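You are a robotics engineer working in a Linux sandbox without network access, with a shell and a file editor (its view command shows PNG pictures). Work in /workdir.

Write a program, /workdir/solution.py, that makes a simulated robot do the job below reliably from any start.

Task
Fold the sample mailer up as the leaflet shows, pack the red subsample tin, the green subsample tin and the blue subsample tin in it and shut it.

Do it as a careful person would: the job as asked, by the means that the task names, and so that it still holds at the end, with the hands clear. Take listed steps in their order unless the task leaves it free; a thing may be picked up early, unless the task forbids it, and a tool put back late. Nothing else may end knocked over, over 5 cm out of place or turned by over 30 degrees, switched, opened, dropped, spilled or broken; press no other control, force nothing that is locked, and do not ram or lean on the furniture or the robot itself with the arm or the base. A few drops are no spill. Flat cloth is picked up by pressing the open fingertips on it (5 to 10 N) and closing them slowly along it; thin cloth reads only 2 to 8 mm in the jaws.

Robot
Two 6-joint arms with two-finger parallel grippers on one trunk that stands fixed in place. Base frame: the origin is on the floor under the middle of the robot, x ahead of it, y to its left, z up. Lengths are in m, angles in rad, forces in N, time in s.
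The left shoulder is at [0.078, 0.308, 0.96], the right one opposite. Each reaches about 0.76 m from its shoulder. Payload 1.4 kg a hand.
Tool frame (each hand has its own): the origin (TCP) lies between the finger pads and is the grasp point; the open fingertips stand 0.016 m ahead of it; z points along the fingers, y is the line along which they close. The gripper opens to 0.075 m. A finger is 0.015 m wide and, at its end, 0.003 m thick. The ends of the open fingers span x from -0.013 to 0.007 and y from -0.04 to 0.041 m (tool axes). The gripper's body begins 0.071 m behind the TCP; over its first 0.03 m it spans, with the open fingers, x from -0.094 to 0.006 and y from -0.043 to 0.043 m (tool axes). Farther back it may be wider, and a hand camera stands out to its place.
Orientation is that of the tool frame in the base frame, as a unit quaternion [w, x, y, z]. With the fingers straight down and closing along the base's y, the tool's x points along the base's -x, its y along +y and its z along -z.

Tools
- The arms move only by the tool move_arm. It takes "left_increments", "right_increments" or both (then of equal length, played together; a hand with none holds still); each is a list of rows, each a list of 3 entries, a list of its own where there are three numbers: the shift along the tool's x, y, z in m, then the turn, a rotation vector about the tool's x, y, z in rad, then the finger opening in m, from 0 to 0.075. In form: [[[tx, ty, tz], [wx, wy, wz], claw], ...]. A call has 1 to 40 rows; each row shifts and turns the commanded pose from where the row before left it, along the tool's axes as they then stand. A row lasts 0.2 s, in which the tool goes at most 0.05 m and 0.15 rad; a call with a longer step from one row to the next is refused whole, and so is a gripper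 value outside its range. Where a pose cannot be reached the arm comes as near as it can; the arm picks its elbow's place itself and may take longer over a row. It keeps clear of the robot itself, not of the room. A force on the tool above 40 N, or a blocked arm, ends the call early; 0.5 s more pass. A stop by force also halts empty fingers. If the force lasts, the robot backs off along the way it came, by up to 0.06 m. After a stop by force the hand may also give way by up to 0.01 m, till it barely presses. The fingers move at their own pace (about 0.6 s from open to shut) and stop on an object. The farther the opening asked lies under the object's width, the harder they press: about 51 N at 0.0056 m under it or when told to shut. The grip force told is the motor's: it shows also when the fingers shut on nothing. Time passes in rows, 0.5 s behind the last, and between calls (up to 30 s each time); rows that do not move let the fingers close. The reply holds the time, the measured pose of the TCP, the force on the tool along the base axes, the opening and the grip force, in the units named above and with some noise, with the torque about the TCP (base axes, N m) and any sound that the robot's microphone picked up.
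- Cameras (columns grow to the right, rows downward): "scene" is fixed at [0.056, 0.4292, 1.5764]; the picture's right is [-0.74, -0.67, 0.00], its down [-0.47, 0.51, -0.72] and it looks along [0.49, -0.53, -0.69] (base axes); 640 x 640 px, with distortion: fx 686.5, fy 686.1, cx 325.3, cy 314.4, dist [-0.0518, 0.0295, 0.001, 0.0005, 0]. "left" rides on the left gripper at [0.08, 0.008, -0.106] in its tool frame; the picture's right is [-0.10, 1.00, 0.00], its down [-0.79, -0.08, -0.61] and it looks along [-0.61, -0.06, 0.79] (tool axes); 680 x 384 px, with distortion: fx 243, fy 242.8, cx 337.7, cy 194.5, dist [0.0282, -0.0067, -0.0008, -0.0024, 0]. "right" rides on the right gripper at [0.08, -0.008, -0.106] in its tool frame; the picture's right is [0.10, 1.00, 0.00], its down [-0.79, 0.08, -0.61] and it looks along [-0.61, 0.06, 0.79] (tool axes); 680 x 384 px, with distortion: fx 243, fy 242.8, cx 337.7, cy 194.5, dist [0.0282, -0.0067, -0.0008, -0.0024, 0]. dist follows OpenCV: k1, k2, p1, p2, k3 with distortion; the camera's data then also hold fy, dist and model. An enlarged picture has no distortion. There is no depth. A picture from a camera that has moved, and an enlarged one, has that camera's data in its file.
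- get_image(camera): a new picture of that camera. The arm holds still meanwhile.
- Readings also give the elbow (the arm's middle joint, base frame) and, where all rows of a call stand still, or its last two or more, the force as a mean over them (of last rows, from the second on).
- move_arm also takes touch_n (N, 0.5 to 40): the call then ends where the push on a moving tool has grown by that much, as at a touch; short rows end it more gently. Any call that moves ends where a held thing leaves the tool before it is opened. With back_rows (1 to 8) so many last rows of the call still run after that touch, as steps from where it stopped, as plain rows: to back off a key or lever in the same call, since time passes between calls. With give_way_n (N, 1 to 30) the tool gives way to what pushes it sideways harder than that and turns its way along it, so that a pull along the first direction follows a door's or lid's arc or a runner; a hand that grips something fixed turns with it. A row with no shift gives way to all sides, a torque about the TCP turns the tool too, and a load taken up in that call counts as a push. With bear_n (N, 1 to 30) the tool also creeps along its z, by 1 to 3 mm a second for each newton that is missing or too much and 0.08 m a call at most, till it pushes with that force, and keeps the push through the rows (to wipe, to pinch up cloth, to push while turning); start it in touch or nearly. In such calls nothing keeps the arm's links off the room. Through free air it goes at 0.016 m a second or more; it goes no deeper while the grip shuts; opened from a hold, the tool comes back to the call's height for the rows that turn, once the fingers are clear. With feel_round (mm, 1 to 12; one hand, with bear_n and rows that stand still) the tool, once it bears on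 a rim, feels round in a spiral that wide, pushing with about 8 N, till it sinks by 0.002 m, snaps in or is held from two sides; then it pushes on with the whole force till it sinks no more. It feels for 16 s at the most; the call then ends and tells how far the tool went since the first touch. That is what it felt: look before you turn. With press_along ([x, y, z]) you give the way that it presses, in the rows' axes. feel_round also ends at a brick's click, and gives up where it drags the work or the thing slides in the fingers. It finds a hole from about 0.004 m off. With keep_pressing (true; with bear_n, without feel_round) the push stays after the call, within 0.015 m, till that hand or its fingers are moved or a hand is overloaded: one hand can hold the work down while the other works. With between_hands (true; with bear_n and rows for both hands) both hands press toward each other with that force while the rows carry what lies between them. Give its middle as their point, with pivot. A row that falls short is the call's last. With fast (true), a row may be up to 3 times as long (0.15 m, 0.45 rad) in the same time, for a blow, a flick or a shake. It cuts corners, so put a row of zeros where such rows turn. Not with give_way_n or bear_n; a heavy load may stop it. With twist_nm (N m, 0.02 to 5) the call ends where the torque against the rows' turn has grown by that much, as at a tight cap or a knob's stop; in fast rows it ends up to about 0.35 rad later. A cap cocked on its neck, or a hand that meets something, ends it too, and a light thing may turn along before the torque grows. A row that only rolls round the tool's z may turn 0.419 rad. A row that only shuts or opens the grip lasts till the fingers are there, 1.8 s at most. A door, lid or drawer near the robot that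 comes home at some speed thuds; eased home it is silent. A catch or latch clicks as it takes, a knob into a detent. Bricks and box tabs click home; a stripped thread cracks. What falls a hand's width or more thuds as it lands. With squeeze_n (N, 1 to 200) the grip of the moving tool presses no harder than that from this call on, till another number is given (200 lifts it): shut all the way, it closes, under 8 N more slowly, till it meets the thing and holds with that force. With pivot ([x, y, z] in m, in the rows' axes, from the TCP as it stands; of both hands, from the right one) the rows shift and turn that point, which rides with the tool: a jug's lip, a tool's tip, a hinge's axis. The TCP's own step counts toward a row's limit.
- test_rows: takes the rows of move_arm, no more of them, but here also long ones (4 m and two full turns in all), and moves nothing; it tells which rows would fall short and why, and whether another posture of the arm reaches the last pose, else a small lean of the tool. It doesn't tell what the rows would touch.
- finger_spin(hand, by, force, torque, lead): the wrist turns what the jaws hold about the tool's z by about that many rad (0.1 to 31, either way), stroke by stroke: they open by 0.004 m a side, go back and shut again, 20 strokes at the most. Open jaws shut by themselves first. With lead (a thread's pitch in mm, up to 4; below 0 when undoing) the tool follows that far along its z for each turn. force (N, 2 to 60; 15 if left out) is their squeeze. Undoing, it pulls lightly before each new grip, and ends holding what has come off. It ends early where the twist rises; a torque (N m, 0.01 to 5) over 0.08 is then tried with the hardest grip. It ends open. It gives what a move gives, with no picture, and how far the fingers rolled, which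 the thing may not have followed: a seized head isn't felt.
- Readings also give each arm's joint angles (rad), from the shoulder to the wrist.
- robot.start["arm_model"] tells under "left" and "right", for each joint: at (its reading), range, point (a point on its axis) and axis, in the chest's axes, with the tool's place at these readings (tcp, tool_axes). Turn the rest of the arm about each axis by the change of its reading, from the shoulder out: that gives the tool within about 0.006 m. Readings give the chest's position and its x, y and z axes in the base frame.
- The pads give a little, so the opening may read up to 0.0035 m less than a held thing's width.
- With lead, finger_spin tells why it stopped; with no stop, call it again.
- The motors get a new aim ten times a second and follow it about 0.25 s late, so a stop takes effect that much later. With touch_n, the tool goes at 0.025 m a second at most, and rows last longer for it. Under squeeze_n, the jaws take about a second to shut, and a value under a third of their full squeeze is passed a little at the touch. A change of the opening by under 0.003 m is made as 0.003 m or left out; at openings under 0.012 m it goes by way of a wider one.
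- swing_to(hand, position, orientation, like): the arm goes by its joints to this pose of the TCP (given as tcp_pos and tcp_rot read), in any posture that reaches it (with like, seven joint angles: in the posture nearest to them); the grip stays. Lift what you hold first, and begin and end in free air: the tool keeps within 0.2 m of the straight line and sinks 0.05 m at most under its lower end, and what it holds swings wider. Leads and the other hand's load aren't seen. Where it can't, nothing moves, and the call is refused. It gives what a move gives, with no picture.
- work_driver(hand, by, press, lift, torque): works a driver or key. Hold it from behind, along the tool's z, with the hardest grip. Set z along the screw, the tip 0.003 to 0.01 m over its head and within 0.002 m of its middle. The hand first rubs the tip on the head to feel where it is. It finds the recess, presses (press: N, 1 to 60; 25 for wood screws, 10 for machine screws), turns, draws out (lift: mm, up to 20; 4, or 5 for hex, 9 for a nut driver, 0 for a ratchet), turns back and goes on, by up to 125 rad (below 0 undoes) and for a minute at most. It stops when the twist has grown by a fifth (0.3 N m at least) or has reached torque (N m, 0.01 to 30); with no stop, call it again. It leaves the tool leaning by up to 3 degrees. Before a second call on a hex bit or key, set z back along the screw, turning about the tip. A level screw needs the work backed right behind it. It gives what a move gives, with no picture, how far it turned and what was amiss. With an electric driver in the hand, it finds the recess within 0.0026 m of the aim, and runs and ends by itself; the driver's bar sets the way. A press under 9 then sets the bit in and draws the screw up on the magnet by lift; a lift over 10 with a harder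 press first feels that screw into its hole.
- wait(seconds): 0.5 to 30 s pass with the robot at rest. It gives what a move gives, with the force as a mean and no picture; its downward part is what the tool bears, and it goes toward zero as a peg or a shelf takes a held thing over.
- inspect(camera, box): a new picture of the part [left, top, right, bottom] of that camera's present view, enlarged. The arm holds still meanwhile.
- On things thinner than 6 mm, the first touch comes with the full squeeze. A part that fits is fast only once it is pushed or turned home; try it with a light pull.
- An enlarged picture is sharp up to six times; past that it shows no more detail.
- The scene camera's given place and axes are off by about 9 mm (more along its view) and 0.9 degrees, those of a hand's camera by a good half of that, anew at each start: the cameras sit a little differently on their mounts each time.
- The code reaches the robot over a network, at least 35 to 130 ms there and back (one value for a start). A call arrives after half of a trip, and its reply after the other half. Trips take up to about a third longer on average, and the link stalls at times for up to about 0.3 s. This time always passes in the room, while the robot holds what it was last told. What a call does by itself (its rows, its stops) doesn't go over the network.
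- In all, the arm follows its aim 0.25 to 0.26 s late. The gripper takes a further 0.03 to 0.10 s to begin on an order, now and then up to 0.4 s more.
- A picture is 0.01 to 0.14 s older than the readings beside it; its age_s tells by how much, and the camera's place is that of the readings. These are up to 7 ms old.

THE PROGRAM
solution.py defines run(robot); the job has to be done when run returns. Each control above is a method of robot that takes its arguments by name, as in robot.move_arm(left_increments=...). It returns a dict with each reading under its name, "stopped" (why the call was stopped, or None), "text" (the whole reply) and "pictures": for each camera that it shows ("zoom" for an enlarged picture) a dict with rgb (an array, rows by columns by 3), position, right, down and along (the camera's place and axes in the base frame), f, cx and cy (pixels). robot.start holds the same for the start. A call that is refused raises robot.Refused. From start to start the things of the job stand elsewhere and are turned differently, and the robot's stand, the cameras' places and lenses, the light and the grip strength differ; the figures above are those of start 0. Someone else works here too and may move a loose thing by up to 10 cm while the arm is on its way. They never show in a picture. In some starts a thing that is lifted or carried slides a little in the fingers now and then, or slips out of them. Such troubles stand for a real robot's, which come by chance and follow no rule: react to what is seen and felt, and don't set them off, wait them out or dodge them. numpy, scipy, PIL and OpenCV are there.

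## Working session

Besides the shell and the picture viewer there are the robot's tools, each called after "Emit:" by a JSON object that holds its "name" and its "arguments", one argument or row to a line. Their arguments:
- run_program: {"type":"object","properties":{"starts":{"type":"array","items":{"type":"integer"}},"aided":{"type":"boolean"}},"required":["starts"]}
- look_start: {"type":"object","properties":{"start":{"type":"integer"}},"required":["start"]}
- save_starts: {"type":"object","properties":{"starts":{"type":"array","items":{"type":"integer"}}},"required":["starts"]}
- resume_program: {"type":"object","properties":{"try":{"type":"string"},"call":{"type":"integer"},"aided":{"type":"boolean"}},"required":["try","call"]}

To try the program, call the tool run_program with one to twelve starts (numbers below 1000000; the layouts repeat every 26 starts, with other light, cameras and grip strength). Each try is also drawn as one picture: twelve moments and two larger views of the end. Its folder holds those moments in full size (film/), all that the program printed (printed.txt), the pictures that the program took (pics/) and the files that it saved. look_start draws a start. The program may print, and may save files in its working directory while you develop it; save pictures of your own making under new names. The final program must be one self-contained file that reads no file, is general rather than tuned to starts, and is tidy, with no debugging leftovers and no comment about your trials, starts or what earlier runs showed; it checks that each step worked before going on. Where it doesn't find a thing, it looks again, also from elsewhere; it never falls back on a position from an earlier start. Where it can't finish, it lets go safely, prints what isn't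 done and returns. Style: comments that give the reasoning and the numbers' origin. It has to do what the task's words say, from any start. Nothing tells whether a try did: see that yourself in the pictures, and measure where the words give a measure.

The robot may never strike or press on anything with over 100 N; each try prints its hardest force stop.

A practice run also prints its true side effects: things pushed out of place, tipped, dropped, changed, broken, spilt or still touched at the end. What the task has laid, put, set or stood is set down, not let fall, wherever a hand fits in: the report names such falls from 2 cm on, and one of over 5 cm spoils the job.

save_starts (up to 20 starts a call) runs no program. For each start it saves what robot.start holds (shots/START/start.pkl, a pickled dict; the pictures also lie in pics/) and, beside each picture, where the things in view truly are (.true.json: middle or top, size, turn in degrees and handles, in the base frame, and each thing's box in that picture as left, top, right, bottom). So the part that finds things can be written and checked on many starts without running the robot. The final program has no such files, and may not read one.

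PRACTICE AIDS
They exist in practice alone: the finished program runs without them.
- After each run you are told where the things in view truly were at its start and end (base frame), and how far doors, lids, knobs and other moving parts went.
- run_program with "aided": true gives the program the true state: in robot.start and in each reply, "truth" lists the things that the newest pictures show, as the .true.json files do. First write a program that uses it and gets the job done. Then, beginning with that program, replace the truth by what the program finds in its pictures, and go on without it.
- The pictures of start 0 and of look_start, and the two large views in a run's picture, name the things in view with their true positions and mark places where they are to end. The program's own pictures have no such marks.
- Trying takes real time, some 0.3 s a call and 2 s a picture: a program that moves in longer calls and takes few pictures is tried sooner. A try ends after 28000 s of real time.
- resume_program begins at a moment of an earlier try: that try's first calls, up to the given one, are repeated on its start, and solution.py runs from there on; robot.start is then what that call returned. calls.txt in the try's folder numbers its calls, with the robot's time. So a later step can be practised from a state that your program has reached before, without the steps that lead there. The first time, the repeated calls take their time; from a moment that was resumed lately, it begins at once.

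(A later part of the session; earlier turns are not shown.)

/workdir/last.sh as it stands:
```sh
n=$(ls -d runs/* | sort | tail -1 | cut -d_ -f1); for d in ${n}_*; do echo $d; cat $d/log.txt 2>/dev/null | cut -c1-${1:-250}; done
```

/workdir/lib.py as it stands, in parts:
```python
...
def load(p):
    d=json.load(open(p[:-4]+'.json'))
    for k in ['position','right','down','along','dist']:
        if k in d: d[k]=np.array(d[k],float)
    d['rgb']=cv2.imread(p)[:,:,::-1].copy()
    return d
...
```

```bash
cd /workdir; cat prims.py
```

```text
def pry(x,jobs,end=22,squeeze=12,down=18,start=-2.3,gap=67):
    g=x.g; m=x.model()
    def Q(lean,F=0,z=2.8,gap=gap,wc=gap+8):
        o={}
        for hand,(heel,way,spin) in jobs.items():
            way=m.axes@np.array([*way,0.0]); base=m.hand(spin); f=np.sign(base[:,1]@way)
            R=rot(np.cross(way,UP),lean)@base
            o[hand]=Aim(m.at(*heel,z+2.5*max(0,math.sin(math.radians(lean))))+f*gap/2000*R[:,1],R,wc/1000,-F*UP)
        return o
    def seq(*qs): return {h:[q[h] for q in qs] for h in jobs}
    G=gap+8; late=down if end<25 else 11
    g.travel(Q(start,0,50,G)); g.move(Q(start,0,12,G)); g.settle(*jobs)
    g.move(seq(Q(start,0,2.8,G),Q(start,down,2.8,G)),step=0.005)
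    g.move(Q(start,down,wc=0),hold=5,squeeze_n=squeeze)
    g.move(seq(Q(20,down,wc=0,gap=gap-4),Q(end,late,wc=0,gap=gap-4)),swing=0.05); x.look('crack',''.join(h[0] for h in jobs))
    g.move(Q(end,late,gap=gap-4),hold=3,squeeze_n=200); g.move(seq(Q(end,0,3,G),Q(end/2,0,30,G),Q(0,0,60,G))); x.look('re','',update=True)
def hold(x,hand,u,v,lu,lv,F=20,w=0,spin=None,above=50):
    side=x.g.arms[hand].side
    H=lambda z,F=0:x.T(u,v,z,90*side if spin is None else spin,lu,lv,w,(0,-0.006*lv*F,-F),low=True)
    x.g.travel({hand:H(above)}); x.g.move({hand:H(10)},step=0.008); x.g.settle(hand); x.g.move({hand:[H(2.8),H(2.8,F)]},step=0.005)
    return H
def fork(m,ax,depth,force,u=65,opening=0.04):
    tip=m.on('front',u,-109.3,-1.4)+depth/1000*ax[:,2]
    tip-=ax[:,2]*max(0,TABLE+0.003+0.006*abs(ax[2,0])+0.0025*abs(ax[2,1])-tip[2])/-ax[2,2]
    return Aim(tip+ax[:,1]*np.sign(ax[:,1]@m.axes[:,1])*opening/2,ax,opening,force)
def tilted(m,th):
    a=m.folded({'back':th}); R=rot(m.axes[:,0],-th); p=m.at(0,51.5,1.4)
    a.frames={'base':(R@m.axes,p+R@(m.at(0,0,1.4)-p))}; return a
def lift_base(x):
    T=x.T; g=x.g; m=x.model(); ax=m.hand(90,8,-25); V=m.axes[:,1]; f0=m.angles['front']
    def Lf(th,k=1,f=None,depth=16):
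        a=tilted(m.folded({'front':f0 if f is None else f}),th); e=a.on('front',65,-109.3); r=unit(m.at(65,51.5,0)-e)
        return fork(a,ax,min(depth,((e[2]-TABLE)*1000-2)/0.9),k*(np.interp(th,(25,60),(2.5,0.8))*r+np.interp(th,(10,30),(2.2,1.2))*np.cross(m.axes[:,0],r)))
    p=Lf(0,0); back=p.but(tip=p.tip-0.012*V)
    x.move(R=back.but(tip=back.tip+0.05*UP))
    H=hold(x,'left',-45,85,-22,0,w=30)
    x.move(R=back.but(tip=back.tip+0.006*UP)); g.settle('right'); x.move(R=[back,p,p.but(push=2.5*V)],step=0.004)
    x.move(R=[Lf(0,1,f0+4),Lf(0,1,15),Lf(0,1,22)],step=0.006)
    x.move(R=[Lf(t,1,22) for t in (3,10,20,30,40,50,60,72)],step=0.01); x.look('lift'); chk('72',tilted(m,70),H(2.8),Lf(70))
    e=Lf(30,0)
    x.move(R=[Lf(72,0,20),Lf(50,0,15),e,e.but(tip=e.tip-0.025*V),e.but(tip=e.tip-0.025*V+0.05*UP),T(260,-20,170,60,30,0)],step=0.02)
    x.move(L=[H(2.8),H(10),T(-45,50,70,-90,-22,0)],step=0.01); x.look('free',update=True)
def wing_sweep(x,top=163):
    T=x.T; g=x.g
    H=lambda z,F=0:T(-30,0,z,-90,-18,-7,0,(0,0,-F),low=True)
    a=g.arms['left'].aim.but(push=np.zeros(3)); x.move(L=[a,a.but(tip=a.tip+0.008*UP),H(10)],step=0.01); g.settle('left'); x.move(L=[H(2.8),H(2.8,20)],step=0.005)
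    x.look('held',update=True)
    if MOCK: x.ang.update(bw=30,fw=50)
    m=x.model(); U=m.axes[:,0]; V=m.axes[:,1]
    def W(th,sw,p,opening=0,M=0.17,down=None,u=94,r=126):
        a=m.folded({'back':th,'right wing':p}); fr=a.frame('back')[0]; t=math.radians(th)
        F=fr@[0,0,M/r*1000] if down is None else -down*UP-V*(M/r*1000+down*math.cos(t))/math.sin(t)
        q=Aim(a.on('right wing',u,51.5+r),rot(U,th-90)@rot(UP,-p)@m.hand(90,90-sw),opening,F); chk(th,a,H(2.8) if th<90 else None,q); return q
    th=m.angles['back']; w0=W(th,-5,28,0.046,0); n=m.frame('back')[0][:,2]; w1=w0.but(tip=w0.tip-0.013*n); out=w1.but(tip=w1.tip+U*0.05)
    x.travel(R=out.but(tip=out.tip+UP*0.06)); x.move(R=out); g.settle('right'); x.move(R=w1,step=0.01)
    x.move(R=[w0.but(opening=0.02)]); x.move(R=w0.but(opening=0),squeeze_n=10,hold=4)
    for t,sw,p in ((42,3,26),(54,10,22),(66,20,15),(78,32,5),(89,35,-5)):
        g.follow('right',[W(t,sw,p)],step=0.012,most=2)
    x.move(R=W(89,35,-3),squeeze_n=200,hold=3,leaning=True); x.move(R=W(89,35,-3,down=10),leaning=True); x.look('89')
    x.move(L=[H(2.8),H(10),T(-40,-10,70,-90,-18,-10),T(-200,-40,90,-90,-18,-5),T(-215,40,110,-90,-15,8)],step=0.03)
    Wd=lambda t,d,M:W(t,35,np.interp(t,(89,110,150),(-3,-6,-22)),down=d,M=M)
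    x.move(R=[Wd(*k) for k in ((98,10,0.18),(108,8,0.19),(120,6,0.19),(140,4.5,0.24))],step=0.008,leaning=True); x.look('140',update=True)
    x.save('d0'); back_press(x,Wd,top)
    x.move(R=Wd(134,3,0.16))
    x.move(R=[Wd(*k) for k in ((120,5,0.12),(105,7,0.06),(94,7,0),(94,0,0))],step=0.012)
    e=W(94,35,0,0.04,0); x.move(R=e,hold=2); e=e.but(tip=e.tip-0.04*e.axes[:,2]); x.move(R=[e,e.but(tip=e.tip+m.axes@[0.06,-0.03,0])]); x.look('rest',update=True)
def back_press(x,Wd,top=163):
    g=x.g; m=x.model(); V=m.axes[:,1]
    def P(th,F=0,gap=0):
        a=m.folded({'back':th}); p=Aim(a.on('back',-45,51.5+45,-1.4-gap)+0.003*UP,m.hand(-90,-25,3),0,-F*(UP+V*np.interp(th,(130,150),(0.27,0.05))))
        chk(f'P{th}',a,p,Wd(min(th,150),0,0)); return p
    p=P(134,0,8); out=p.but(tip=p.tip+0.02*UP+0.01*V)
    x.move(L=[out.but(tip=out.tip-0.1*m.axes[:,0]+0.02*UP),out,p]); x.move(L=[P(136),P(140,7)],step=0.005); x.look('on')
    for t,F in ((150,13),(157,18),(top,22)):
        x.move(L=P(t,F),R=Wd(min(t,150),1.5,0.08),step=0.004)
    x.robot.wait(seconds=8); x.look('pressed')
    x.move(L=[P(152,6),P(140,4)],R=[Wd(146,2,0.1),Wd(138,3,0.15)],step=0.006); x.look('back')
    x.move(L=[P(136),p,out,out.but(tip=out.tip-0.1*m.axes[:,0]+0.02*UP),x.T(-240,20,110,-90,-20,0)],step=0.02); x.look('left')
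def poke_back(x,hand,top=97):
    g=x.g; s=g.arms[hand].side; m=x.model(); U=m.axes[:,0]*s
    def K(th,F=0,gap=0):
        a=m.folded({'back':th}); fr=a.frame('back')[0]; ax=rot(m.axes[:,0],th-90)@m.hand(s*90,s*58)
        p=Aim(a.on('lid',s*92,51.5+112,-1.4-gap+20),ax,0.04,fr[:,2]*F); chk(f'K{th}',a,**{hand[0].upper():p}); return p
    th=m.angles['back']; p=K(th,0,15); out=p.but(tip=p.tip-0.06*p.axes[:,2])
    g.travel({hand:out}); g.move({hand:p}); g.follow(hand,[K(top,0.8)],step=0.008,most=1); x.look('poke',hand[0])
    g.move({hand:K(84,0,4)},step=0.008); p=g.arms[hand].aim; g.move({hand:p.but(tip=p.tip-0.06*p.axes[:,2])}); x.look('rest',hand[0],update=True)
def front_sweep(x,top=104):
    g=x.g; T=x.T
    H=hold(x,'left',-38,24,-22,0,w=36,F=22,above=60); x.look('held',update=True)
    m=x.model(); V=m.axes[:,1]; th=m.angles['front']; W=0.026
    def Fk(t,k=1):
        ax=m.hand(90,np.interp(t,(40,90),(12,28)),-40); a=m.folded({'front':t}); fr=a.frame('front')[0]
        F=k*(fr@[0,np.interp(t,(20,50),(1.5,0)),np.interp(t,(th,th+10,50),(1.5,3.5,3.2))])
        p=fork(a,ax,np.interp(t,(th,50),(8,10)),F,u=40,opening=W)
        q=Aim(a.on('front',40,-51.5-48,-1.4)+ax[:,1]*np.sign(ax[:,1]@V)*W/2,ax,W,F)
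        p=p.toward(q,np.interp(t,(40,55),(0,1))); chk(t,a,H(2.8),p); return p
    p=Fk(th,0); back=p.but(tip=p.tip-0.014*V)
    x.travel(R=back.but(tip=back.tip+0.07*UP))
    x.move(R=back.but(tip=back.tip+0.006*UP)); g.settle('right'); x.move(R=[back,p,p.but(push=1.5*V)],step=0.004)
    g.crank('right',Fk,th,50); x.look('50')
    if not MOCK and x.ang['fw']<35: raise Trouble('fork')
    g.crank('right',Fk,50,top,lead=16)
    x.look('top')
    e=Fk(40,0); x.move(R=[Fk(t,0) for t in (90,70,55)]+[e,e.but(tip=e.tip-0.015*V),e.but(tip=e.tip-0.015*V+0.04*UP),T(200,-60,110,90,28,-15)],step=0.015); x.look('rest',update=True)
    return H
def ear(x,hand,wall,top=138,r=32):
    g=x.g; s=g.arms[hand].side; other=HANDS[s<0]; m=x.model(); U=m.axes[:,0]*s; sv=1 if wall=='back' else -1
    name=f'{hand} {wall} ear'; t0=m.angles[name]
    if sv<0: P=((90,75,45,-10),(120,90,42,0))
    elif t0<38: P=((-12,-30,42,-14),(10,-30,44,-28),(50,-30,44,-30),(70,-30,46,-36),(92,-30,50,-34)); top=94
    else: P=((45,80,45,-32),(70,80,43,-28),(110,80,42,-26),(138,80,38,-30))
    def E(t,F=1.6,gap=0):
        a=m.folded({name:t}); k,*cs=zip(*P)
        spin,lu,lv=[np.interp(t,k,c) for c in cs]
        p=touching(a,name,s*(90+r),sv*(51.5+22),m.hand(s*spin,s*lu,lv),F); p=p.but(tip=p.tip-gap*a.frame(name)[0][:,2])
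        if t<=top: chk(f'{name} {t}',a,**{hand[0].upper():p,other[0].upper():g.arms[other].aim})
        return p
    p=E(t0,0,0.009); out=p.but(tip=p.tip+0.04*U+0.01*UP)
    x.g.travel({hand:out.but(tip=out.tip+0.01*UP)}); g.move({hand:[out,p]})
    g.crank(hand,E,t0,top,lead=20,most=2.5); x.robot.wait(seconds=6)
    x.look(name,hand[0])
    e=E(top-62,0); g.move({hand:[E(top-25,0),E(top-45,0),e,e.but(tip=e.tip+0.04*U),e.but(tip=e.tip+0.08*U+0.05*UP)]},step=0.02); x.look('rest',hand[0],update=True)
    if MOCK: x.ang[hand[0]+wall[0]+'e']=top-50
DEBUG=False
def ears(x,hand,top=138):
    for wall in ('back','front'):
        for _ in range(3):
            ear(x,hand,wall,top)
            if x.ang[hand[0]+wall[0]+'e']>68: break
        else: raise Trouble('ear')
def unhold(x,hand,up=70):
    a=x.g.arms[hand].aim; a=a.but(push=np.zeros(3)); x.g.move({hand:[a,a.but(tip=a.tip+0.008*UP),a.but(tip=a.tip+up/1000*UP)]},step=0.02)
def jaw(m,s,point,lean,opening,finger,push=(0,0,0),lv=0):
    ax=m.hand(0,s*lean,lv); out=ax[:,1]*np.sign(ax[:,1]@m.axes[:,0]*s)
    return Aim(point-finger*out*opening/2,ax,opening,push)
def side(x,hand,V=-18,LV=-27,skip=False):
    g=x.g; s=g.arms[hand].side; other=HANDS[s<0]; m=x.model(); U=m.axes[:,0]*s; I=hand+' inner'; O=hand+' outer'; W=0.044
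    def S(o,t,i): return m.folded({O:o,hand+' top':t,I:i})
    def ck(tag,a,p): chk(tag,a,**{hand[0].upper():p,other[0].upper():g.arms[other].aim}); return p
    def look(tag): x.look2(tag,hand)
    i0=m.angles[I]+m.angles[hand+' top']
    def A(o,k=1,r=39):
        a=S(o,np.interp(o,(0,25),(0,8*k)),np.interp(o,(0,4,25),(i0,i0+10,18+7*k))); fr=a.frame(I)[0]; lv=np.interp(o,(30,80),(0,LV-8))
        e=a.on(I,s*213.7,V,-1.4); d=min(0.012,(e[2]-TABLE-0.003)/math.cos(math.radians(48)))
        F=k*fr@[-s*np.interp(o,(8,25),(0.8,-0.3)),0,1.2]
        p=jaw(m,s,e+d*m.hand(0,s*48)[:,2],48,W,1,F); q=jaw(m,s,a.on(I,s*(158+r),V,-1.4),48,W,1,F,lv)
        return ck(o,a,p.toward(q,np.interp(o,(10,28),(0,1))))
    def B(f,gap=0):
        k=(66,124,156,180,204,230); I_=lambda *v:np.interp(f,k,v)
        o=I_(47,92,92,91,90,89); t=I_(3,9,36,56,76,82); a=S(o,t,f-o-t); lean=I_(48,44,28,18,16,8)
        F=a.frame(I)[0]@[s*I_(0,0.3,1.6,2,2,1.4),0,I_(0,1.5,3.8,3.8,3.6,2.2)]
        return ck(f'B{f}',a,jaw(m,s,a.on(I,s*(158+I_(12,12,12,13,15,28)),V,-1.4-gap)+0.002*UP,lean,I_(40,40,40,40,40,38)/1000,-1,F,I_(-10,LV-8,LV-4,LV-2,LV-2,LV)))
    if not skip:
        p=A(0,0); out=p.but(tip=p.tip+0.022*U)
        g.travel({hand:out.but(tip=out.tip+0.04*UP)}); g.move({hand:out.but(tip=out.tip+0.005*UP)}); g.settle(hand); g.move({hand:[out,p]},step=0.006)
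        g.crank(hand,A,0,28,lead=7,most=2); x.look('28',hand[0])
        if not MOCK and x.ang.get(hand[0]+'ow',0)<12: raise Trouble('outer')
        g.crank(hand,A,28,92,lead=14,most=2); look('92'); x.robot.wait(seconds=3)
        if not MOCK and x.ang.get(hand[0]+'ow',0)<70: raise Trouble('outer')
        e=A(42,0); e=e.but(tip=e.tip-0.035*e.axes[:,2]); q=B(66,16); e2=q.but(tip=q.tip-0.05*q.axes[:,2])
        g.move({hand:[A(75,0.5),A(58,0),A(42,0),e,e2,q,B(66,6)]},step=0.015); look('free'); x.save('g'+hand[0])
    if skip: g.move({hand:B(66,6)})
    for a,b in ((66,124),(124,160),(160,204),(204,230)):
        g.crank(hand,B,a,b,lead=24,most=3); look(str(b))
        if not MOCK and x.ang.get(hand[0]+'ow',0)<75: raise Trouble('outer')
    x.save('h'+hand[0])
def hold_wall(x,hand,F=18,to=88,u=62,lean=28):
    g=x.g; s=g.arms[hand].side; m=x.model()
    def H(th,w,F=0,h=35,M=0):
        a=m.folded({'front':th}); p=Aim(a.on('front',s*u,-51.5-h),rot(m.axes[:,0],90-th)@m.hand(s*90,s*lean),w,-F*UP); chk(f'H{th}',a,**{hand[0].upper():p}); return p
    th=m.angles['front']
    g.travel({hand:H(th,0.03,h=100)}); g.move({hand:[H(th,0.03,h=65),H(th,0.03)]}); g.settle(hand)
    g.move({hand:H(th,0)},hold=4,squeeze_n=200)
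    g.move({hand:[H(t,0,f) for t,f in ((th,4),((th+to)/2,8),(to,10),(to,F))]},swing=0.06); x.look('pinch',hand[0],update=True)
    return H
def let_go(x,hand):
    g=x.g; s=g.arms[hand].side; a=g.arms[hand].aim.but(push=np.zeros(3))
    g.move({hand:a}); g.move({hand:a.but(opening=0.025)},hold=1); a=a.but(opening=0.025)
    g.move({hand:[a.but(tip=a.tip+0.05*UP),a.but(tip=a.tip+0.06*UP+0.16*s*x.M[:,0]-0.03*x.M[:,1])]})
def latch(x,hand,V=-18,LV=-27,h=14,sq=30):
    g=x.g; arm=g.arms[hand]; s=arm.side; x.look('b',hand[0],update=True); m=x.model(); c0=getattr(g,'clicks',0)
    def Ro(lean,F,gap=0):
        a=math.radians(abs(lean)); d=(h+9.5*math.sin(a))/math.cos(a) if lean>0 else h; w=9.5*math.cos(a)+d*math.sin(a)+gap
        p=jaw(m,s,m.at(s*(85.1-gap/2 if lean>0 else 94.6+gap/2),V,61-d),-lean,w/1000,-1 if lean>0 else 1,-F*UP,LV).but(opening=w/1000 if gap else 0)
        chk(lean,m,**{hand[0].upper():p,HANDS[s<0][0].upper():g.arms[HANDS[s<0]].aim}); return p
    def look(t): x.look2(t,hand)
    C=lambda z,w:jaw(m,s,m.at(s*94.6,V,z),0,w,1,(0,0,0),LV)
    g.move({hand:[C(36,0.028),C(35,0.016),C(35,0.0095).but(opening=0)]},step=0.002,swing=0.05,hold=3); look('deep')
    g.move({hand:C(35,0.0095).but(opening=0.013)},hold=1); g.move({hand:Ro(0,0,3.5)},step=0.005); g.settle(hand); look('13')
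    g.move({hand:Ro(0,0)},hold=6,squeeze_n=sq); look('shut')
    for lean in (14,19,24):
        g.move({hand:Ro(lean,8)},swing=0.04); look(f'roll {lean}')
        if getattr(g,'clicks',0)>c0: break
    else:
        if not MOCK: raise Trouble('click')
    g.move({hand:arm.aim.but(opening=0.026,push=np.zeros(3))},hold=2,squeeze_n=200)
    p=Ro(0,0,18); g.move({hand:[p,p.but(tip=p.tip+0.05*UP)]},step=0.02); look('out')
```

```bash
cd /workdir; cat src/b_cal.py; cat mock.py k.py mont.py rp.py
```

```text
# ---------------------------------------------------------------- pictures

class View:
    """A picture with its camera's place and axes (columns: right, down, along)."""

    def __init__(self, picture):
        self.picture = picture
        self.rgb = cv2.GaussianBlur(picture["rgb"].astype(np.float32), (0, 0), 0.7)
        self.place = np.array(picture["position"], float)
        self.axes = Rotation.from_matrix(np.array([picture[k] for k in ("right", "down", "along")]).T).as_matrix()

    def project(self, points, place=None, axes=None):
        """Pixels of points, and whether the picture shows them."""
        pic = self.picture
        local = (points - (self.place if place is None else place)) @ (self.axes if axes is None else axes)
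        ahead = local[..., 2] > 0.45 * np.linalg.norm(local, axis=-1)     # the lens model holds to 63 degrees
        x, y = (local[..., i] / np.where(ahead, local[..., 2], 1) for i in (0, 1))
        k1, k2, p1, p2, k3 = pic.get("dist", (0, 0, 0, 0, 0))
        r2 = x * x + y * y
        gain = 1 + r2 * (k1 + r2 * (k2 + r2 * k3))
        x, y = x * gain + 2 * p1 * x * y + p2 * (r2 + 2 * x * x), y * gain + p1 * (r2 + 2 * y * y) + 2 * p2 * x * y
        pixels = np.stack([pic["cx"] + pic["f"] * x, pic["cy"] + pic.get("fy", pic["f"]) * y], -1)
        inside = ((pixels > 3) & (pixels < np.array(self.rgb.shape[1::-1]) - 4)).all(-1)
        return pixels, ahead & inside

    def sample(self, pixels):
        pixels = pixels.astype(np.float32)
        return cv2.remap(self.rgb, pixels[..., 0], pixels[..., 1], cv2.INTER_LINEAR, borderMode=cv2.BORDER_REPLICATE)


# Straight cut edges of the flat blank's right half (mm), card on their left hand.
FLAT_EDGES = [[(10.7, -109.3), (90, -109.3)],
              [(91, -107.3), (112.5, -105.7), (136.7, -91.5), (136.7, -58.5)],
              [(137, -52.7), (151.8, -52.7)], [(153, -48.5), (213.7, -46), (213.7, -10)],
              [(213.7, 10), (213.7, 46), (153, 48.5)], [(151.8, 52.7), (137, 52.7)],
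              [(136.7, 58.5), (136.7, 91.5), (112.5, 105.7), (100, 106.6)],
              [(106.4, 123.6), (115.4, 132.1), (130.2, 154.2), (130.2, 185.7), (83, 201.7)],
              [(76.7, 210), (76.7, 238)], [(55, 260), (0, 260)],
              [(84, -11), (84, 11)], [(88.7, 11), (88.7, -11)]]
CARD = 0.0028       # thickness of the card (m)


def edge_points(lines, spacing=4.0):
    """Points along polylines and their mirror images, with the outward normals (mm)."""
    points, normals = [], []
    for line in lines:
        for a, b in zip(np.array(line[:-1], float), np.array(line[1:], float)):
            length, along = np.linalg.norm(b - a), unit(b - a)
            count = max(1, int((length - 3) / spacing))
            for share in (np.arange(count) + 0.5) / count:
                points.append(a + along * (1.5 + share * (length - 3)))
                normals.append((along[1], -along[0]))
    return [np.r_[a, np.array(a) * [-1, 1]] for a in (points, normals)]


def locate_camera(view, centre, yaw, guess=None, reaches=(24, 16, 10, 6, 4, 3, 3)):
    """Correct a camera's pose until the flat blank's edges lie on those in its picture.

    Returns the shift and turn, their information matrix and the count of edge points that agree.
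    """
    points, normals = edge_points(FLAT_EDGES)
    frame = rot("z", yaw)
    points = np.c_[points / 1000, np.full(len(points), CARD)] @ frame.T + centre
    normals = np.c_[normals, np.zeros(len(normals))] @ frame.T
    x = np.zeros(6) if guess is None else guess.copy()
    prior = np.diag(np.r_[[0.02] * 3, [0.08] * 3] ** -2.0)

    def shown(where, x):
        return view.project(where, view.place + x[:3], turn(x[3:]) @ view.axes)

    for reach in reaches:
        # Where the cut face shows, the edge is as vague as that face is wide.
        sight = view.place + x[:3] - points
        face = np.clip((sight * normals).sum(1) / sight[:, 2], 0, 9)
        where = points - np.outer(face > 0, UP * CARD / 2)
        pixels, good = shown(where, x)
        tangent = unit(shown(where + 1e-4 * np.cross(UP, normals), x)[0] - pixels + 1e-12)
        across = tangent[:, ::-1] * [1, -1]
        scale = ((shown(where + 1e-3 * normals, x)[0] - pixels) * across).sum(1)
        across *= np.sign(scale)[:, None]
        offsets = np.arange(-reach - 2, reach + 2.01, 0.5)
        colour = view.sample(pixels[:, None] + offsets[:, None] * across[:, None])
        bright, brown = colour.sum(2), colour[..., 0] - colour[..., 2]
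        hand = (bright < 150) & (brown < 0.07 * bright + 3)
        hand = cv2.dilate(hand.astype(np.uint8), np.ones((1, 11))) > 0
        fall = (brown[:, :-4] - brown[:, 4:]) * ~hand[:, 2:-2] * (brown > 0.1 * bright)[:, :-4]
        fall = fall * np.exp(-0.5 * (offsets[2:-2] / (1.2 * reach)) ** 2)
        peak, each = fall[:, 1:-1].argmax(1) + 1, np.arange(len(fall))
        a, b, c = (fall[each, peak + i] for i in (-1, 0, 1))
        found = offsets[2:-2][peak] + 0.25 * (a - c) / np.minimum(a - 2 * b + c, -1e-6)
        good &= (b > 10) & (b >= a) & (b >= c)
        jacobian = np.stack([((shown(where, x + d)[0] - pixels) * across).sum(1) for d in np.eye(6) * 1e-5], 1) / 1e-5
        sigma = np.hypot(0.3, 0.7 * face * np.abs(scale))
        coarse, change = reach / 4 * (reach > 3), np.zeros(6)
        for _ in range(8):
            miss = found - jacobian @ change
            weight = 0.3 * good / (sigma ** 2 + coarse ** 2 / 2) / (1 + (miss / np.hypot(2 * sigma, coarse)) ** 2) ** 2
            information = jacobian.T @ (jacobian * weight[:, None])
            change = np.linalg.solve(information + prior, jacobian.T @ (weight * found) - prior @ x)
        x += change
    return x, information + prior, int((good & (np.abs(found - jacobian @ change) < 2.5 * sigma)).sum())


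class Sight:
    """A hand camera's picture with the state of its arm."""

    def __init__(self, robot, arm):
        self.arm, self.view = arm, View(robot.get_image(camera=arm.hand)["pictures"][arm.hand])
        self.q = arm.q_read + arm.bend(arm.q_read) - arm.cal[:6]
        tcp, axes = arm.read_pose
        self.mount = axes.T @ (self.view.place - tcp) - [0, 0, TIP], axes.T @ self.view.axes
        self.update()

    def update(self):
        """Put the view where the arm's present calibration says it was."""
        cal = self.arm.cal
        self.tip, axes = self.arm.place(self.q + cal[:6])
        self.view.place = self.tip + axes @ (self.mount[0] + cal[6:9])
        self.view.axes = axes @ turn(cal[9:12]) @ self.mount[1]


def calibration_slopes(arm, q, mount):
    """How the camera's pose, taken about the fingertips, changes with the 18 calibration values."""
    tcp, axes, jacobian, _ = arm.chain(q)
    slopes = np.zeros((6, 18))
    slopes[:, :6] = jacobian
    slopes[:3, :6] -= skew(TIP * axes[:, 2]) @ jacobian[3:]
    slopes[:3, 6:9] = slopes[3:, 9:12] = axes
    slopes[:3, 9:12] = skew(axes @ mount) @ axes
    slopes[:3, 12:15] = slopes[3:, 15:] = np.eye(3)
    slopes[:3, 15:] = -skew(tcp + TIP * axes[:, 2] - arm.foot)
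    return slopes


POSE_NOISE = np.r_[[0.0005] * 3, [0.0017] * 3]      # what the arm model leaves unexplained (m, rad)


def calibrate(arms, batches):
    """Fit both arms' calibration and the blank's poses to camera poses measured against the blank.

    Each batch is a dict of the blank's centre and yaw while it lay still, and the sights of it.
    """
    size = 36 + 3 * len(batches)
    prior = np.r_[CAL_SPREAD, CAL_SPREAD, [0.05, 0.05, 0.2] * len(batches)] ** -2.0
    if ANCHOR: prior[36:39] = 1e10
    for _ in range(6):
        normal = np.diag(prior)
        right_side = -prior * np.r_[arms["left"].cal, arms["right"].cal, np.zeros(size - 36)]
        for number, batch in enumerate(batches):
            frame = rot("z", batch["yaw"])
            for sight in batch["sights"]:
                sight.update()
                arm, lever = sight.arm, sight.tip - sight.view.place
                spin = rotvec(frame @ sight.seen[1] @ sight.view.axes.T)
                miss = np.r_[frame @ sight.seen[0] + batch["centre"] - sight.view.place + np.cross(spin, lever), spin]
                slopes = np.zeros((6, size))
                first = 18 * HANDS.index(arm.hand)
                slopes[:, first:first + 18] = calibration_slopes(arm, sight.q + arm.cal[:6], sight.mount[0])
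                first = 36 + 3 * number
                slopes[0, first] = slopes[1, first + 1] = slopes[5, first + 2] = -1
                slopes[:3, first + 2] = -np.cross(UP, sight.tip - batch["centre"])
                carry = np.block([[np.eye(3), -skew(lever)], [np.zeros((3, 3)), np.eye(3)]])
                weight = np.linalg.inv(carry @ sight.spread @ carry.T + np.diag(POSE_NOISE ** 2))
                sight.miss = math.sqrt(miss @ weight @ miss / 6)
                weight /= 1 + (sight.miss / 3) ** 2
                normal += slopes.T @ weight @ slopes
                right_side += slopes.T @ weight @ miss
        change = np.linalg.solve(normal, right_side)
        arms["left"].cal += change[:18]
        arms["right"].cal += change[18:36]
        for batch, (dx, dy, spin) in zip(batches, change[36:].reshape(-1, 3)):
            batch["centre"] = batch["centre"] + [dx, dy, 0]
            batch["yaw"] += math.degrees(spin)
    for arm in arms.values():
        arm.tip, arm.axes = arm.place(arm.q_read + arm.bend(arm.q_read))
        arm.aim = Aim(*arm.place(arm.q + arm.bend(arm.q)), arm.aim.opening)


def measure_against_blank(sight, batch):
    """Add a sight to the batch if the flat blank's outline is found in it."""
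    guesses = [np.zeros(6)] + [np.r_[0, 0, 0, 0.06 * axis] for axis in np.r_[np.eye(3), -np.eye(3)]]
    x, information, count = max((locate_camera(sight.view, batch["centre"], batch["yaw"], guess)
                                 for guess in guesses), key=lambda fit: fit[2])
    if count < 70:
        return False
    frame = rot("z", batch["yaw"])
    sight.seen = frame.T @ (sight.view.place + x[:3] - batch["centre"]), frame.T @ turn(x[3:]) @ sight.view.axes
    sight.spread = np.linalg.inv(information)
    batch["sights"].append(sight)
    return True


CAMERA_AT = np.array([0.08, 0, -0.122])     # the hand camera, from the fingertips, in tool axes (m)
CAMERA_LOOKS = np.array([-0.61, 0, 0.79])


def calibration_aims(arm, target, count, taken, lowest):
    """Poses that look at the target and between them tell most about the arm's calibration."""
    random = np.random.default_rng(len(taken))
    candidates = []
    for _ in range(600):
        axes = (rot("x", arm.side * random.uniform(-10, 45)) @ rot("y", random.uniform(-35, 25))
                @ rot("z", arm.side * random.uniform(-50, 120)) @ DOWN)
        looks = axes @ CAMERA_LOOKS
        if looks[2] > -0.5:
            continue
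        camera = target + np.r_[random.uniform(-0.09, 0.09, 2), 0] - looks * random.uniform(0.2, 0.36)
        aim = Aim(camera - axes @ CAMERA_AT, axes, 0.0)
        # Stay ahead of the robot's own shelf, above the tins and on this arm's side.
        if not (TABLE + lowest < aim.tip[2] < TABLE + lowest + 0.1 and camera[2] > TABLE + 0.1
                and camera[0] > 0.25 and aim.tip[0] > 0.25 and arm.side * aim.tip[1] < 0.08):
            continue
        try:
            q = arm.posture(aim, arm.q, 0.12)
        except OutOfReach:
            continue
        candidates.append((aim, q, calibration_slopes(arm, q, CAMERA_AT) / POSE_NOISE[:, None]))
        if len(candidates) == 60:
            break
    known = np.diag(CAL_SPREAD ** -2.0)
    for q in taken:
        slopes = calibration_slopes(arm, q, CAMERA_AT) / POSE_NOISE[:, None]
        known += slopes.T @ slopes
    chosen = []
    while candidates and len(chosen) < count:
        chosen.append(candidates.pop(int(np.argmax([np.linalg.slogdet(known + s.T @ s)[1] for _, _, s in candidates]))))
        known += chosen[-1][2].T @ chosen[-1][2]
    return [aim for aim, q, _ in sorted(chosen, key=lambda candidate: arm.side * -candidate[1][5])]
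import sys,pickle,json,os,copy
src=open('solution.py').read(); os.makedirs('/tmp/mock',exist_ok=True); os.chdir('/tmp/mock'); G={}; exec(compile(src,'solution.py','exec'),G)
import numpy as np
from scipy.spatial.transform import Rotation as Rot
G['log']=(lambda *a:print(*a)) if len(sys.argv)>2 else (lambda *a:None)
class Mock:
    class Refused(Exception): pass
    def __init__(s,n):
        s.start=pickle.load(open(f'/workdir/shots/{n}/start.pkl','rb'))
        s.start['truth']=json.load(open(f'/workdir/shots/{n}/pics/000_scene.true.json'))['things']
        s.K={h:G['Arm'](s.start,h) for h in ('left','right')}; s.q={h:s.K[h].zero.copy() for h in s.K}; s.qc=copy.deepcopy(s.q)
        s.cmd={h:(np.array(s.start[h+'_tcp_pos']),s.K[h].read_pose[1]) for h in s.K}; s.rep=dict(s.start); s.n=0; s.t=0
    def move_arm(s,**kw):
        s.n+=1; s.rep=dict(s.rep)
        for h in s.K:
            rows=kw.get(h+'_increments')
            if not rows: continue
            p,R=s.cmd[h]
            for t,w,g in rows:
                assert np.linalg.norm(t)<=0.05 and np.linalg.norm(w)<=0.15
                p=p+R@t; R=R@Rot.from_rotvec(w).as_matrix()
                s.qc[h]=s.K[h].solve(p,R,s.qc[h])[0]; c=s.qc[h]+G['SAG']; s.q[h]=np.clip(s.q[h],c-G['PLAY'],c+G['PLAY'])
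            s.cmd[h]=(p,R); a,A=s.K[h].chain(s.q[h])[:2]
            s.rep[h+'_tcp_pos']=a.tolist(); s.rep[h+'_tcp_rot']=Rot.from_matrix(A).as_quat()[[3,0,1,2]].tolist(); s.rep[h+'_gripper_width']=g
            s.rep[h+'_joint angles']=np.insert(s.q[h],2,0).tolist(); n=len(rows)
        s.t+=n*0.2+0.6; s.rep['time']=s.t
        return s.rep
    def adopt(s,arms,n):
        s.__init__(n)
        for h,A in arms.items(): s.q[h]=A.q_read.copy(); s.qc[h]=A.q_read.copy(); s.cmd[h]=A.command; s.rep[h+'_tcp_pos']=A.read_pose[0]; s.rep[h+'_tcp_rot']=Rot.from_matrix(A.read_pose[1]).as_quat()[[3,0,1,2]].tolist(); s.rep[h+'_joint angles']=np.insert(A.q_read,2,0).tolist()
    def wait(s,seconds): return s.rep
    def inspect(s,camera,box): r=dict(s.start); r['pictures']={'zoom':s.start['pictures'][camera]}; return r
    def get_image(s,camera): return s.start
for n in sys.argv[1].split(','):
    m=Mock(int(n))
    try: G['run'](m); print(n,'ok',m.n,round(m.t))
    except G['Trouble'] as e:
        import traceback; print(n,'call',m.n,e,[f.lineno-src[:src.index('def run(')].count('\n') for f in traceback.extract_tb(e.__traceback__) if f.name=='run'])
import pickle,json,os,numpy as np
src=''.join(open(f'/workdir/src/{n}.py').read() for n in ('a_arm','b_cal','c_mailer','dev')); exec(src)
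start=pickle.load(open('/workdir/shots/14/start.pkl','rb')); ARM={h:Arm(start,h) for h in HANDS}
def ok(h,aim,margin=0.08):
    A=ARM[h]; q=A.zero.copy(); a0=Aim(A.tip,A.axes,0)
    try:
        return A.posture(aim,A.solve(*(lambda b:(b.tip-TIP*b.axes[:,2],b.axes))(a0.toward(aim,0.5)),q)[0],margin)
    except OutOfReach: return None
def low(aim): return min(p[:,2].min() for k,p in hand_cloud(aim).items() if k!='tip')*1000-740
_HC={}
def cloud(aim):
    k=round(aim.opening,3)
    if k not in _HC:
        c=hand_cloud(Aim([0,0,0],np.eye(3),k)); _HC[k]=(np.concatenate([c['tip'],c['fing']]),np.concatenate([c['body'][::2],c['wrist'],c['cam'][::2]]))
    return [aim.tip+p@aim.axes.T for p in _HC[k]]
def pdist(m,name,p):
    f=m.flat(name,p); cs=np.array(PANELS[name][3],float); al=unit(np.roll(cs,-1,0)-cs); off=f[:,None,:2]-cs
    d=np.maximum(0,-(al[:,0]*off[...,1]-al[:,1]*off[...,0]).min(1)); return np.hypot(d,np.maximum(0,abs(f[:,2])-1.4)).min()
def gap(m,aim,ignore=(),skip=()):
    f,b=cloud(aim); al=np.r_[f,b]; o=[((b[:,2].min()-TABLE)*1000,'table')]
    for n in PANELS:
        if n not in skip: o.append((pdist(m,n,b if n in ignore else al),n))
    return min(o)
def apart(a,b):
    from scipy.spatial import cKDTree
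    return cKDTree(np.concatenate(cloud(a))).query(np.concatenate(cloud(b)))[0].min()*1000
import sys,glob
from PIL import Image, ImageDraw
d=sorted(glob.glob('runs/*'))[-1]
pat=sys.argv[1] if len(sys.argv)>1 else '*zoom'
cols=int(sys.argv[2]) if len(sys.argv)>2 else 4
sz=int(sys.argv[3]) if len(sys.argv)>3 else 480
sl=eval('slice('+sys.argv[4]+')') if len(sys.argv)>4 else slice(None)
if len(sys.argv)>5: d=glob.glob('runs/'+sys.argv[5]+'*')[0]
f=sorted(sum([glob.glob(f'{d}/pics/{p}.png') for p in pat.split(',')],[]),key=lambda p:int(p.split('/')[-1].split('_')[0]))
f=[p for p in f if not p.split('/')[-1].startswith('000_')][sl]
ims=[Image.open(p) for p in f]
ims=[i.resize((sz,sz*i.size[1]//i.size[0]),Image.LANCZOS).point(lambda v:int(255*(v/255)**0.75)) for i in ims]
h=max(i.size[1] for i in ims)
W=Image.new('RGB',(cols*sz,h*((len(f)+cols-1)//cols)))
for i,(p,im) in enumerate(zip(f,ims)):
    ImageDraw.Draw(im).text((4,4),p.split('/')[-1],fill=(255,255,0))
    W.paste(im,((i%cols)*sz,(i//cols)*h))
W.save('v/m.png'); print(d,len(f))
import re
def rep(path,name,new):
    s=open(path).read(); a=s.index('def '+name+'('); m=re.search(r'\n(?=\S)',s[a:]); b=a+m.end() if m else len(s)
    open(path,'w').write(s[:a]+new.strip('\n')+'\n'+s[b:])
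def sub(path,old,new):
    s=open(path).read(); assert s.count(old)==1,(s.count(old),old); open(path,'w').write(s.replace(old,new))
```

```bash
cd /workdir; ls runs | tail -5; ls runs/081*/ runs/081*/pics | head -60; cat shots/15/pics/000_scene.true.json | head -c 2500; ls shots/15 shots/15/pics
```

```text
077_start15
078_start15
079_start15
080_start15
081_start15
runs/081_start15/:
calls.txt
film
film.png
log.txt
pics
printed.txt
solution.py
state_m.pkl
state_n.pkl

runs/081_start15/pics:
366_zoom.json
366_zoom.png
367_zoom.json
367_zoom.png
369_zoom.json
369_zoom.png
370_zoom.json
370_zoom.png
377_zoom.json
377_zoom.png
378_zoom.json
378_zoom.png
380_zoom.json
380_zoom.png
381_zoom.json
381_zoom.png
383_zoom.json
383_zoom.png
384_zoom.json
384_zoom.png
387_zoom.json
387_zoom.png
388_zoom.json
388_zoom.png
392_zoom.json
392_zoom.png
{"time_s": 0.0, "things": [{"name": "sample mailer", "centre": [0.427, -0.042, 0.741], "size": [0.186, 0.103, 0.003], "yaw": -97.0, "tilt": 0, "foot_top_z": [0.74, 0.743], "box": [252, 339, 320, 413]}, {"name": "subsample tin", "centre": [0.498, 0.216, 0.749], "size": [0.042, 0.042, 0.019], "yaw": -120.0, "tilt": 0, "foot_top_z": [0.74, 0.759], "box": [284, 283, 304, 299]}, {"name": "sample mailer inside", "top": [0.431, -0.042, 0.743], "size": [0.142, 0.076], "yaw": -97.0}, {"name": "subsample tin", "centre": [0.609, 0.157, 0.749], "size": [0.042, 0.042, 0.019], "yaw": -179.0, "tilt": 0, "foot_top_z": [0.74, 0.759], "box": [341, 289, 361, 306]}, {"name": "subsample tin", "centre": [0.563, -0.313, 0.749], "size": [0.042, 0.042, 0.019], "yaw": -100.0, "tilt": 0, "foot_top_z": [0.74, 0.759], "box": [402, 456, 434, 489]}, {"name": "sample mailer left front ear", "centre": [0.361, 0.079, 0.741], "handles": [[0.367, 0.096, 0.741]], "moves": "turns",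 "axis": [0.99, -0.12, 0.0], "pivot": [0.357, 0.057, 0.741], "now": -0.0, "shut_open": [90.0, 0.0], "box": [222, 331, 251, 348]}, {"name": "sample mailer left inner wall", "centre": [0.448, 0.144, 0.741], "handles": [[0.451, 0.164, 0.741]], "moves": "turns", "axis": [0.99, -0.12, 0.0], "pivot": [0.445, 0.116, 0.741], "now": -0.0, "shut_open": [90.0, 0.0], "box": [253, 305, 302, 324]}, {"name": "sample mailer left wall top", "centre": [0.445, 0.112, 0.741], "moves": "turns", "axis": [0.99, -0.12, 0.0], "pivot": [0.444, 0.109, 0.741], "now": -0.0, "shut_open": [90.0, 0.0], "box": [253, 320, 303, 327]}, {"name": "sample mailer left outer wall", "centre": [0.441, 0.08, 0.741], "moves": "turns", "axis": [0.99, -0.12, 0.0], "pivot": [0.438, 0.051, 0.741], "now": -0.0, "shut_open": [90.0, 0.0], "box": [251, 322, 308, 344]}, {"name": "sample mailer right front ear", "centre": [0.336, -0.144, 0.741], "handles": [[0.337, -0.161, 0.741]], "moves": "turns", "axis": [-0.99, 0.12, 0.0], "pivot": [0.336, -0.121, 0.741], "now": -0.0, "shut_open": [90.0, 0.0], "box": [220, 412, 254, 437]}, {"name": "sample mailer front wall", "centre": [0.347, -0.032, 0.741], "moves": "turns", "axis": [0.12, 0.99, 0.0], "pivot": [0.376, -0.036, 0.741], "now": 0.0, "shut_open": [90.0, 0.0], "box": [218, 345, 255, 417]}, {"name": "sample mailer right outer wall", "centre": [0.413, -0.163, 0.741], "moves": "turns", "axis": [-0.99, 0.12, 0.0], "pivot": [0.416, -0.134, 0.741], "now": -0.0, "shut_open": [90.0, 0.0], "box": [255, 406, 326, 441]}, {"name": "shots/15:
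pics
start.pkl

shots/15/pics:
000_left.json
000_left.png
000_left.true.json
000_right.json
000_right.png
000_right.true.json
000_scene.json
000_scene.png
000_scene.true.json
```

```bash
cd /workdir; sh last.sh; ls runs/081*/film; python3 -c "
import pickle
d=pickle.load(open('runs/081_start15/state_n.pkl','rb')); print(d['ang'],d['c'],d['yaw'],d['calls'])
for h,a in d['arms'].items(): print(h,a['aim'])
"; python3 mont.py '*zoom' 2 640 -1,None
```

```text
runs/081_start15
b | l e[2 1 1] w37.2 g1 F[-2 -4 4] P[-0.0 2.7 -3.6] | M[437, -45, 742] -96 t0 fw=89 lbe=89 lfe=89 liw=51 low=87 lwt=85 rbe=89 riw=96 row=90 rwt=84
   bw~89
deep | l e[4 1 3] w14.0 g47 F[3 3 -1] P[0.0 0.0 0.0] | 89 89 75 M[438, -45, 741] -96
STOPPED stopped in row 1 (left hand): the held thing left the tool; the comman
13 | l e[1 0 -0] w12.1 g3 F[0 1 -1] P[0.0 0.0 0.0] | 89 72 95 M[437, -43, 744] -96
shut | l e[-0 -3 3] w8.5 g29 F[1 -2 5] P[0.0 0.0 0.0] | 90 69 111 M[437, -43, 744] -96
SOUND click
roll 14 | l e[3 -1 3] w10.8 g34 F[-5 -3 10] P[0.0 0.0 -8.0] | 90 83 98 M[437, -43, 743] -96
out | l e[1 5 5] w28.7 g0 F[0 0 -3] P[0.0 0.0 0.0] | 90 82 97 M[437, -43, 743] -96
SAVE m 334
done | l e[-1 2 5] w28.7 g0 F[0 -0 -3] P[0.0 0.0 0.0] | r e[2 -2 2] w24.6 g0 F[-2 5 -0] P[0.0 0.0 0.0] | M[439, -42, 741] -97 t0 bw=89
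SAVE n 338
00_435s.png
01_435s.png
02_435s.png
03_459s.png
04_459s.png
05_459s.png
06_459s.png
07_459s.png
08_459s.png
09_474s.png
10_474s.png
11_474s.png
{'liw': 97.4, 'lwt': 81.8, 'low': 89.6, 'lfe': 89.4, 'lbe': 89.4, 'fw': 90.1, 'llw': 0.3, 'bw': 89.3, 'l': 0.2, 'rfe': 89.4, 'row': 89.5, 'riw': 95.5, 'rwt': 83.8, 'rbe': 89.4, 'rlw': -3.5, 'tf': -1.0} [ 0.439 -0.042  0.74 ] -96.5 338
left {'tip': array([0.42903237, 0.04628822, 0.837     ]), 'axes': array([[-8.85556892e-01,  1.10431526e-01,  4.51213773e-01],
       [ 9.83952102e-02,  9.93883735e-01, -5.01348637e-02],
       [-4.53990500e-01,  5.88638839e-17, -8.91006524e-01]]), 'opening': np.float64(0.0275), 'push': array([0., 0., 0.])}
right {'tip': array([ 0.32844766, -0.25473303,  0.83637868]), 'axes': array([[-0.06282703, -0.99536772,  0.07277273],
       [-0.88086189,  0.08958309,  0.46481954],
       [-0.46918557, -0.0348995 , -0.88240973]]), 'opening': np.float64(0.025), 'push': array([0., 0., 0.])}
runs/081_start15 1
```

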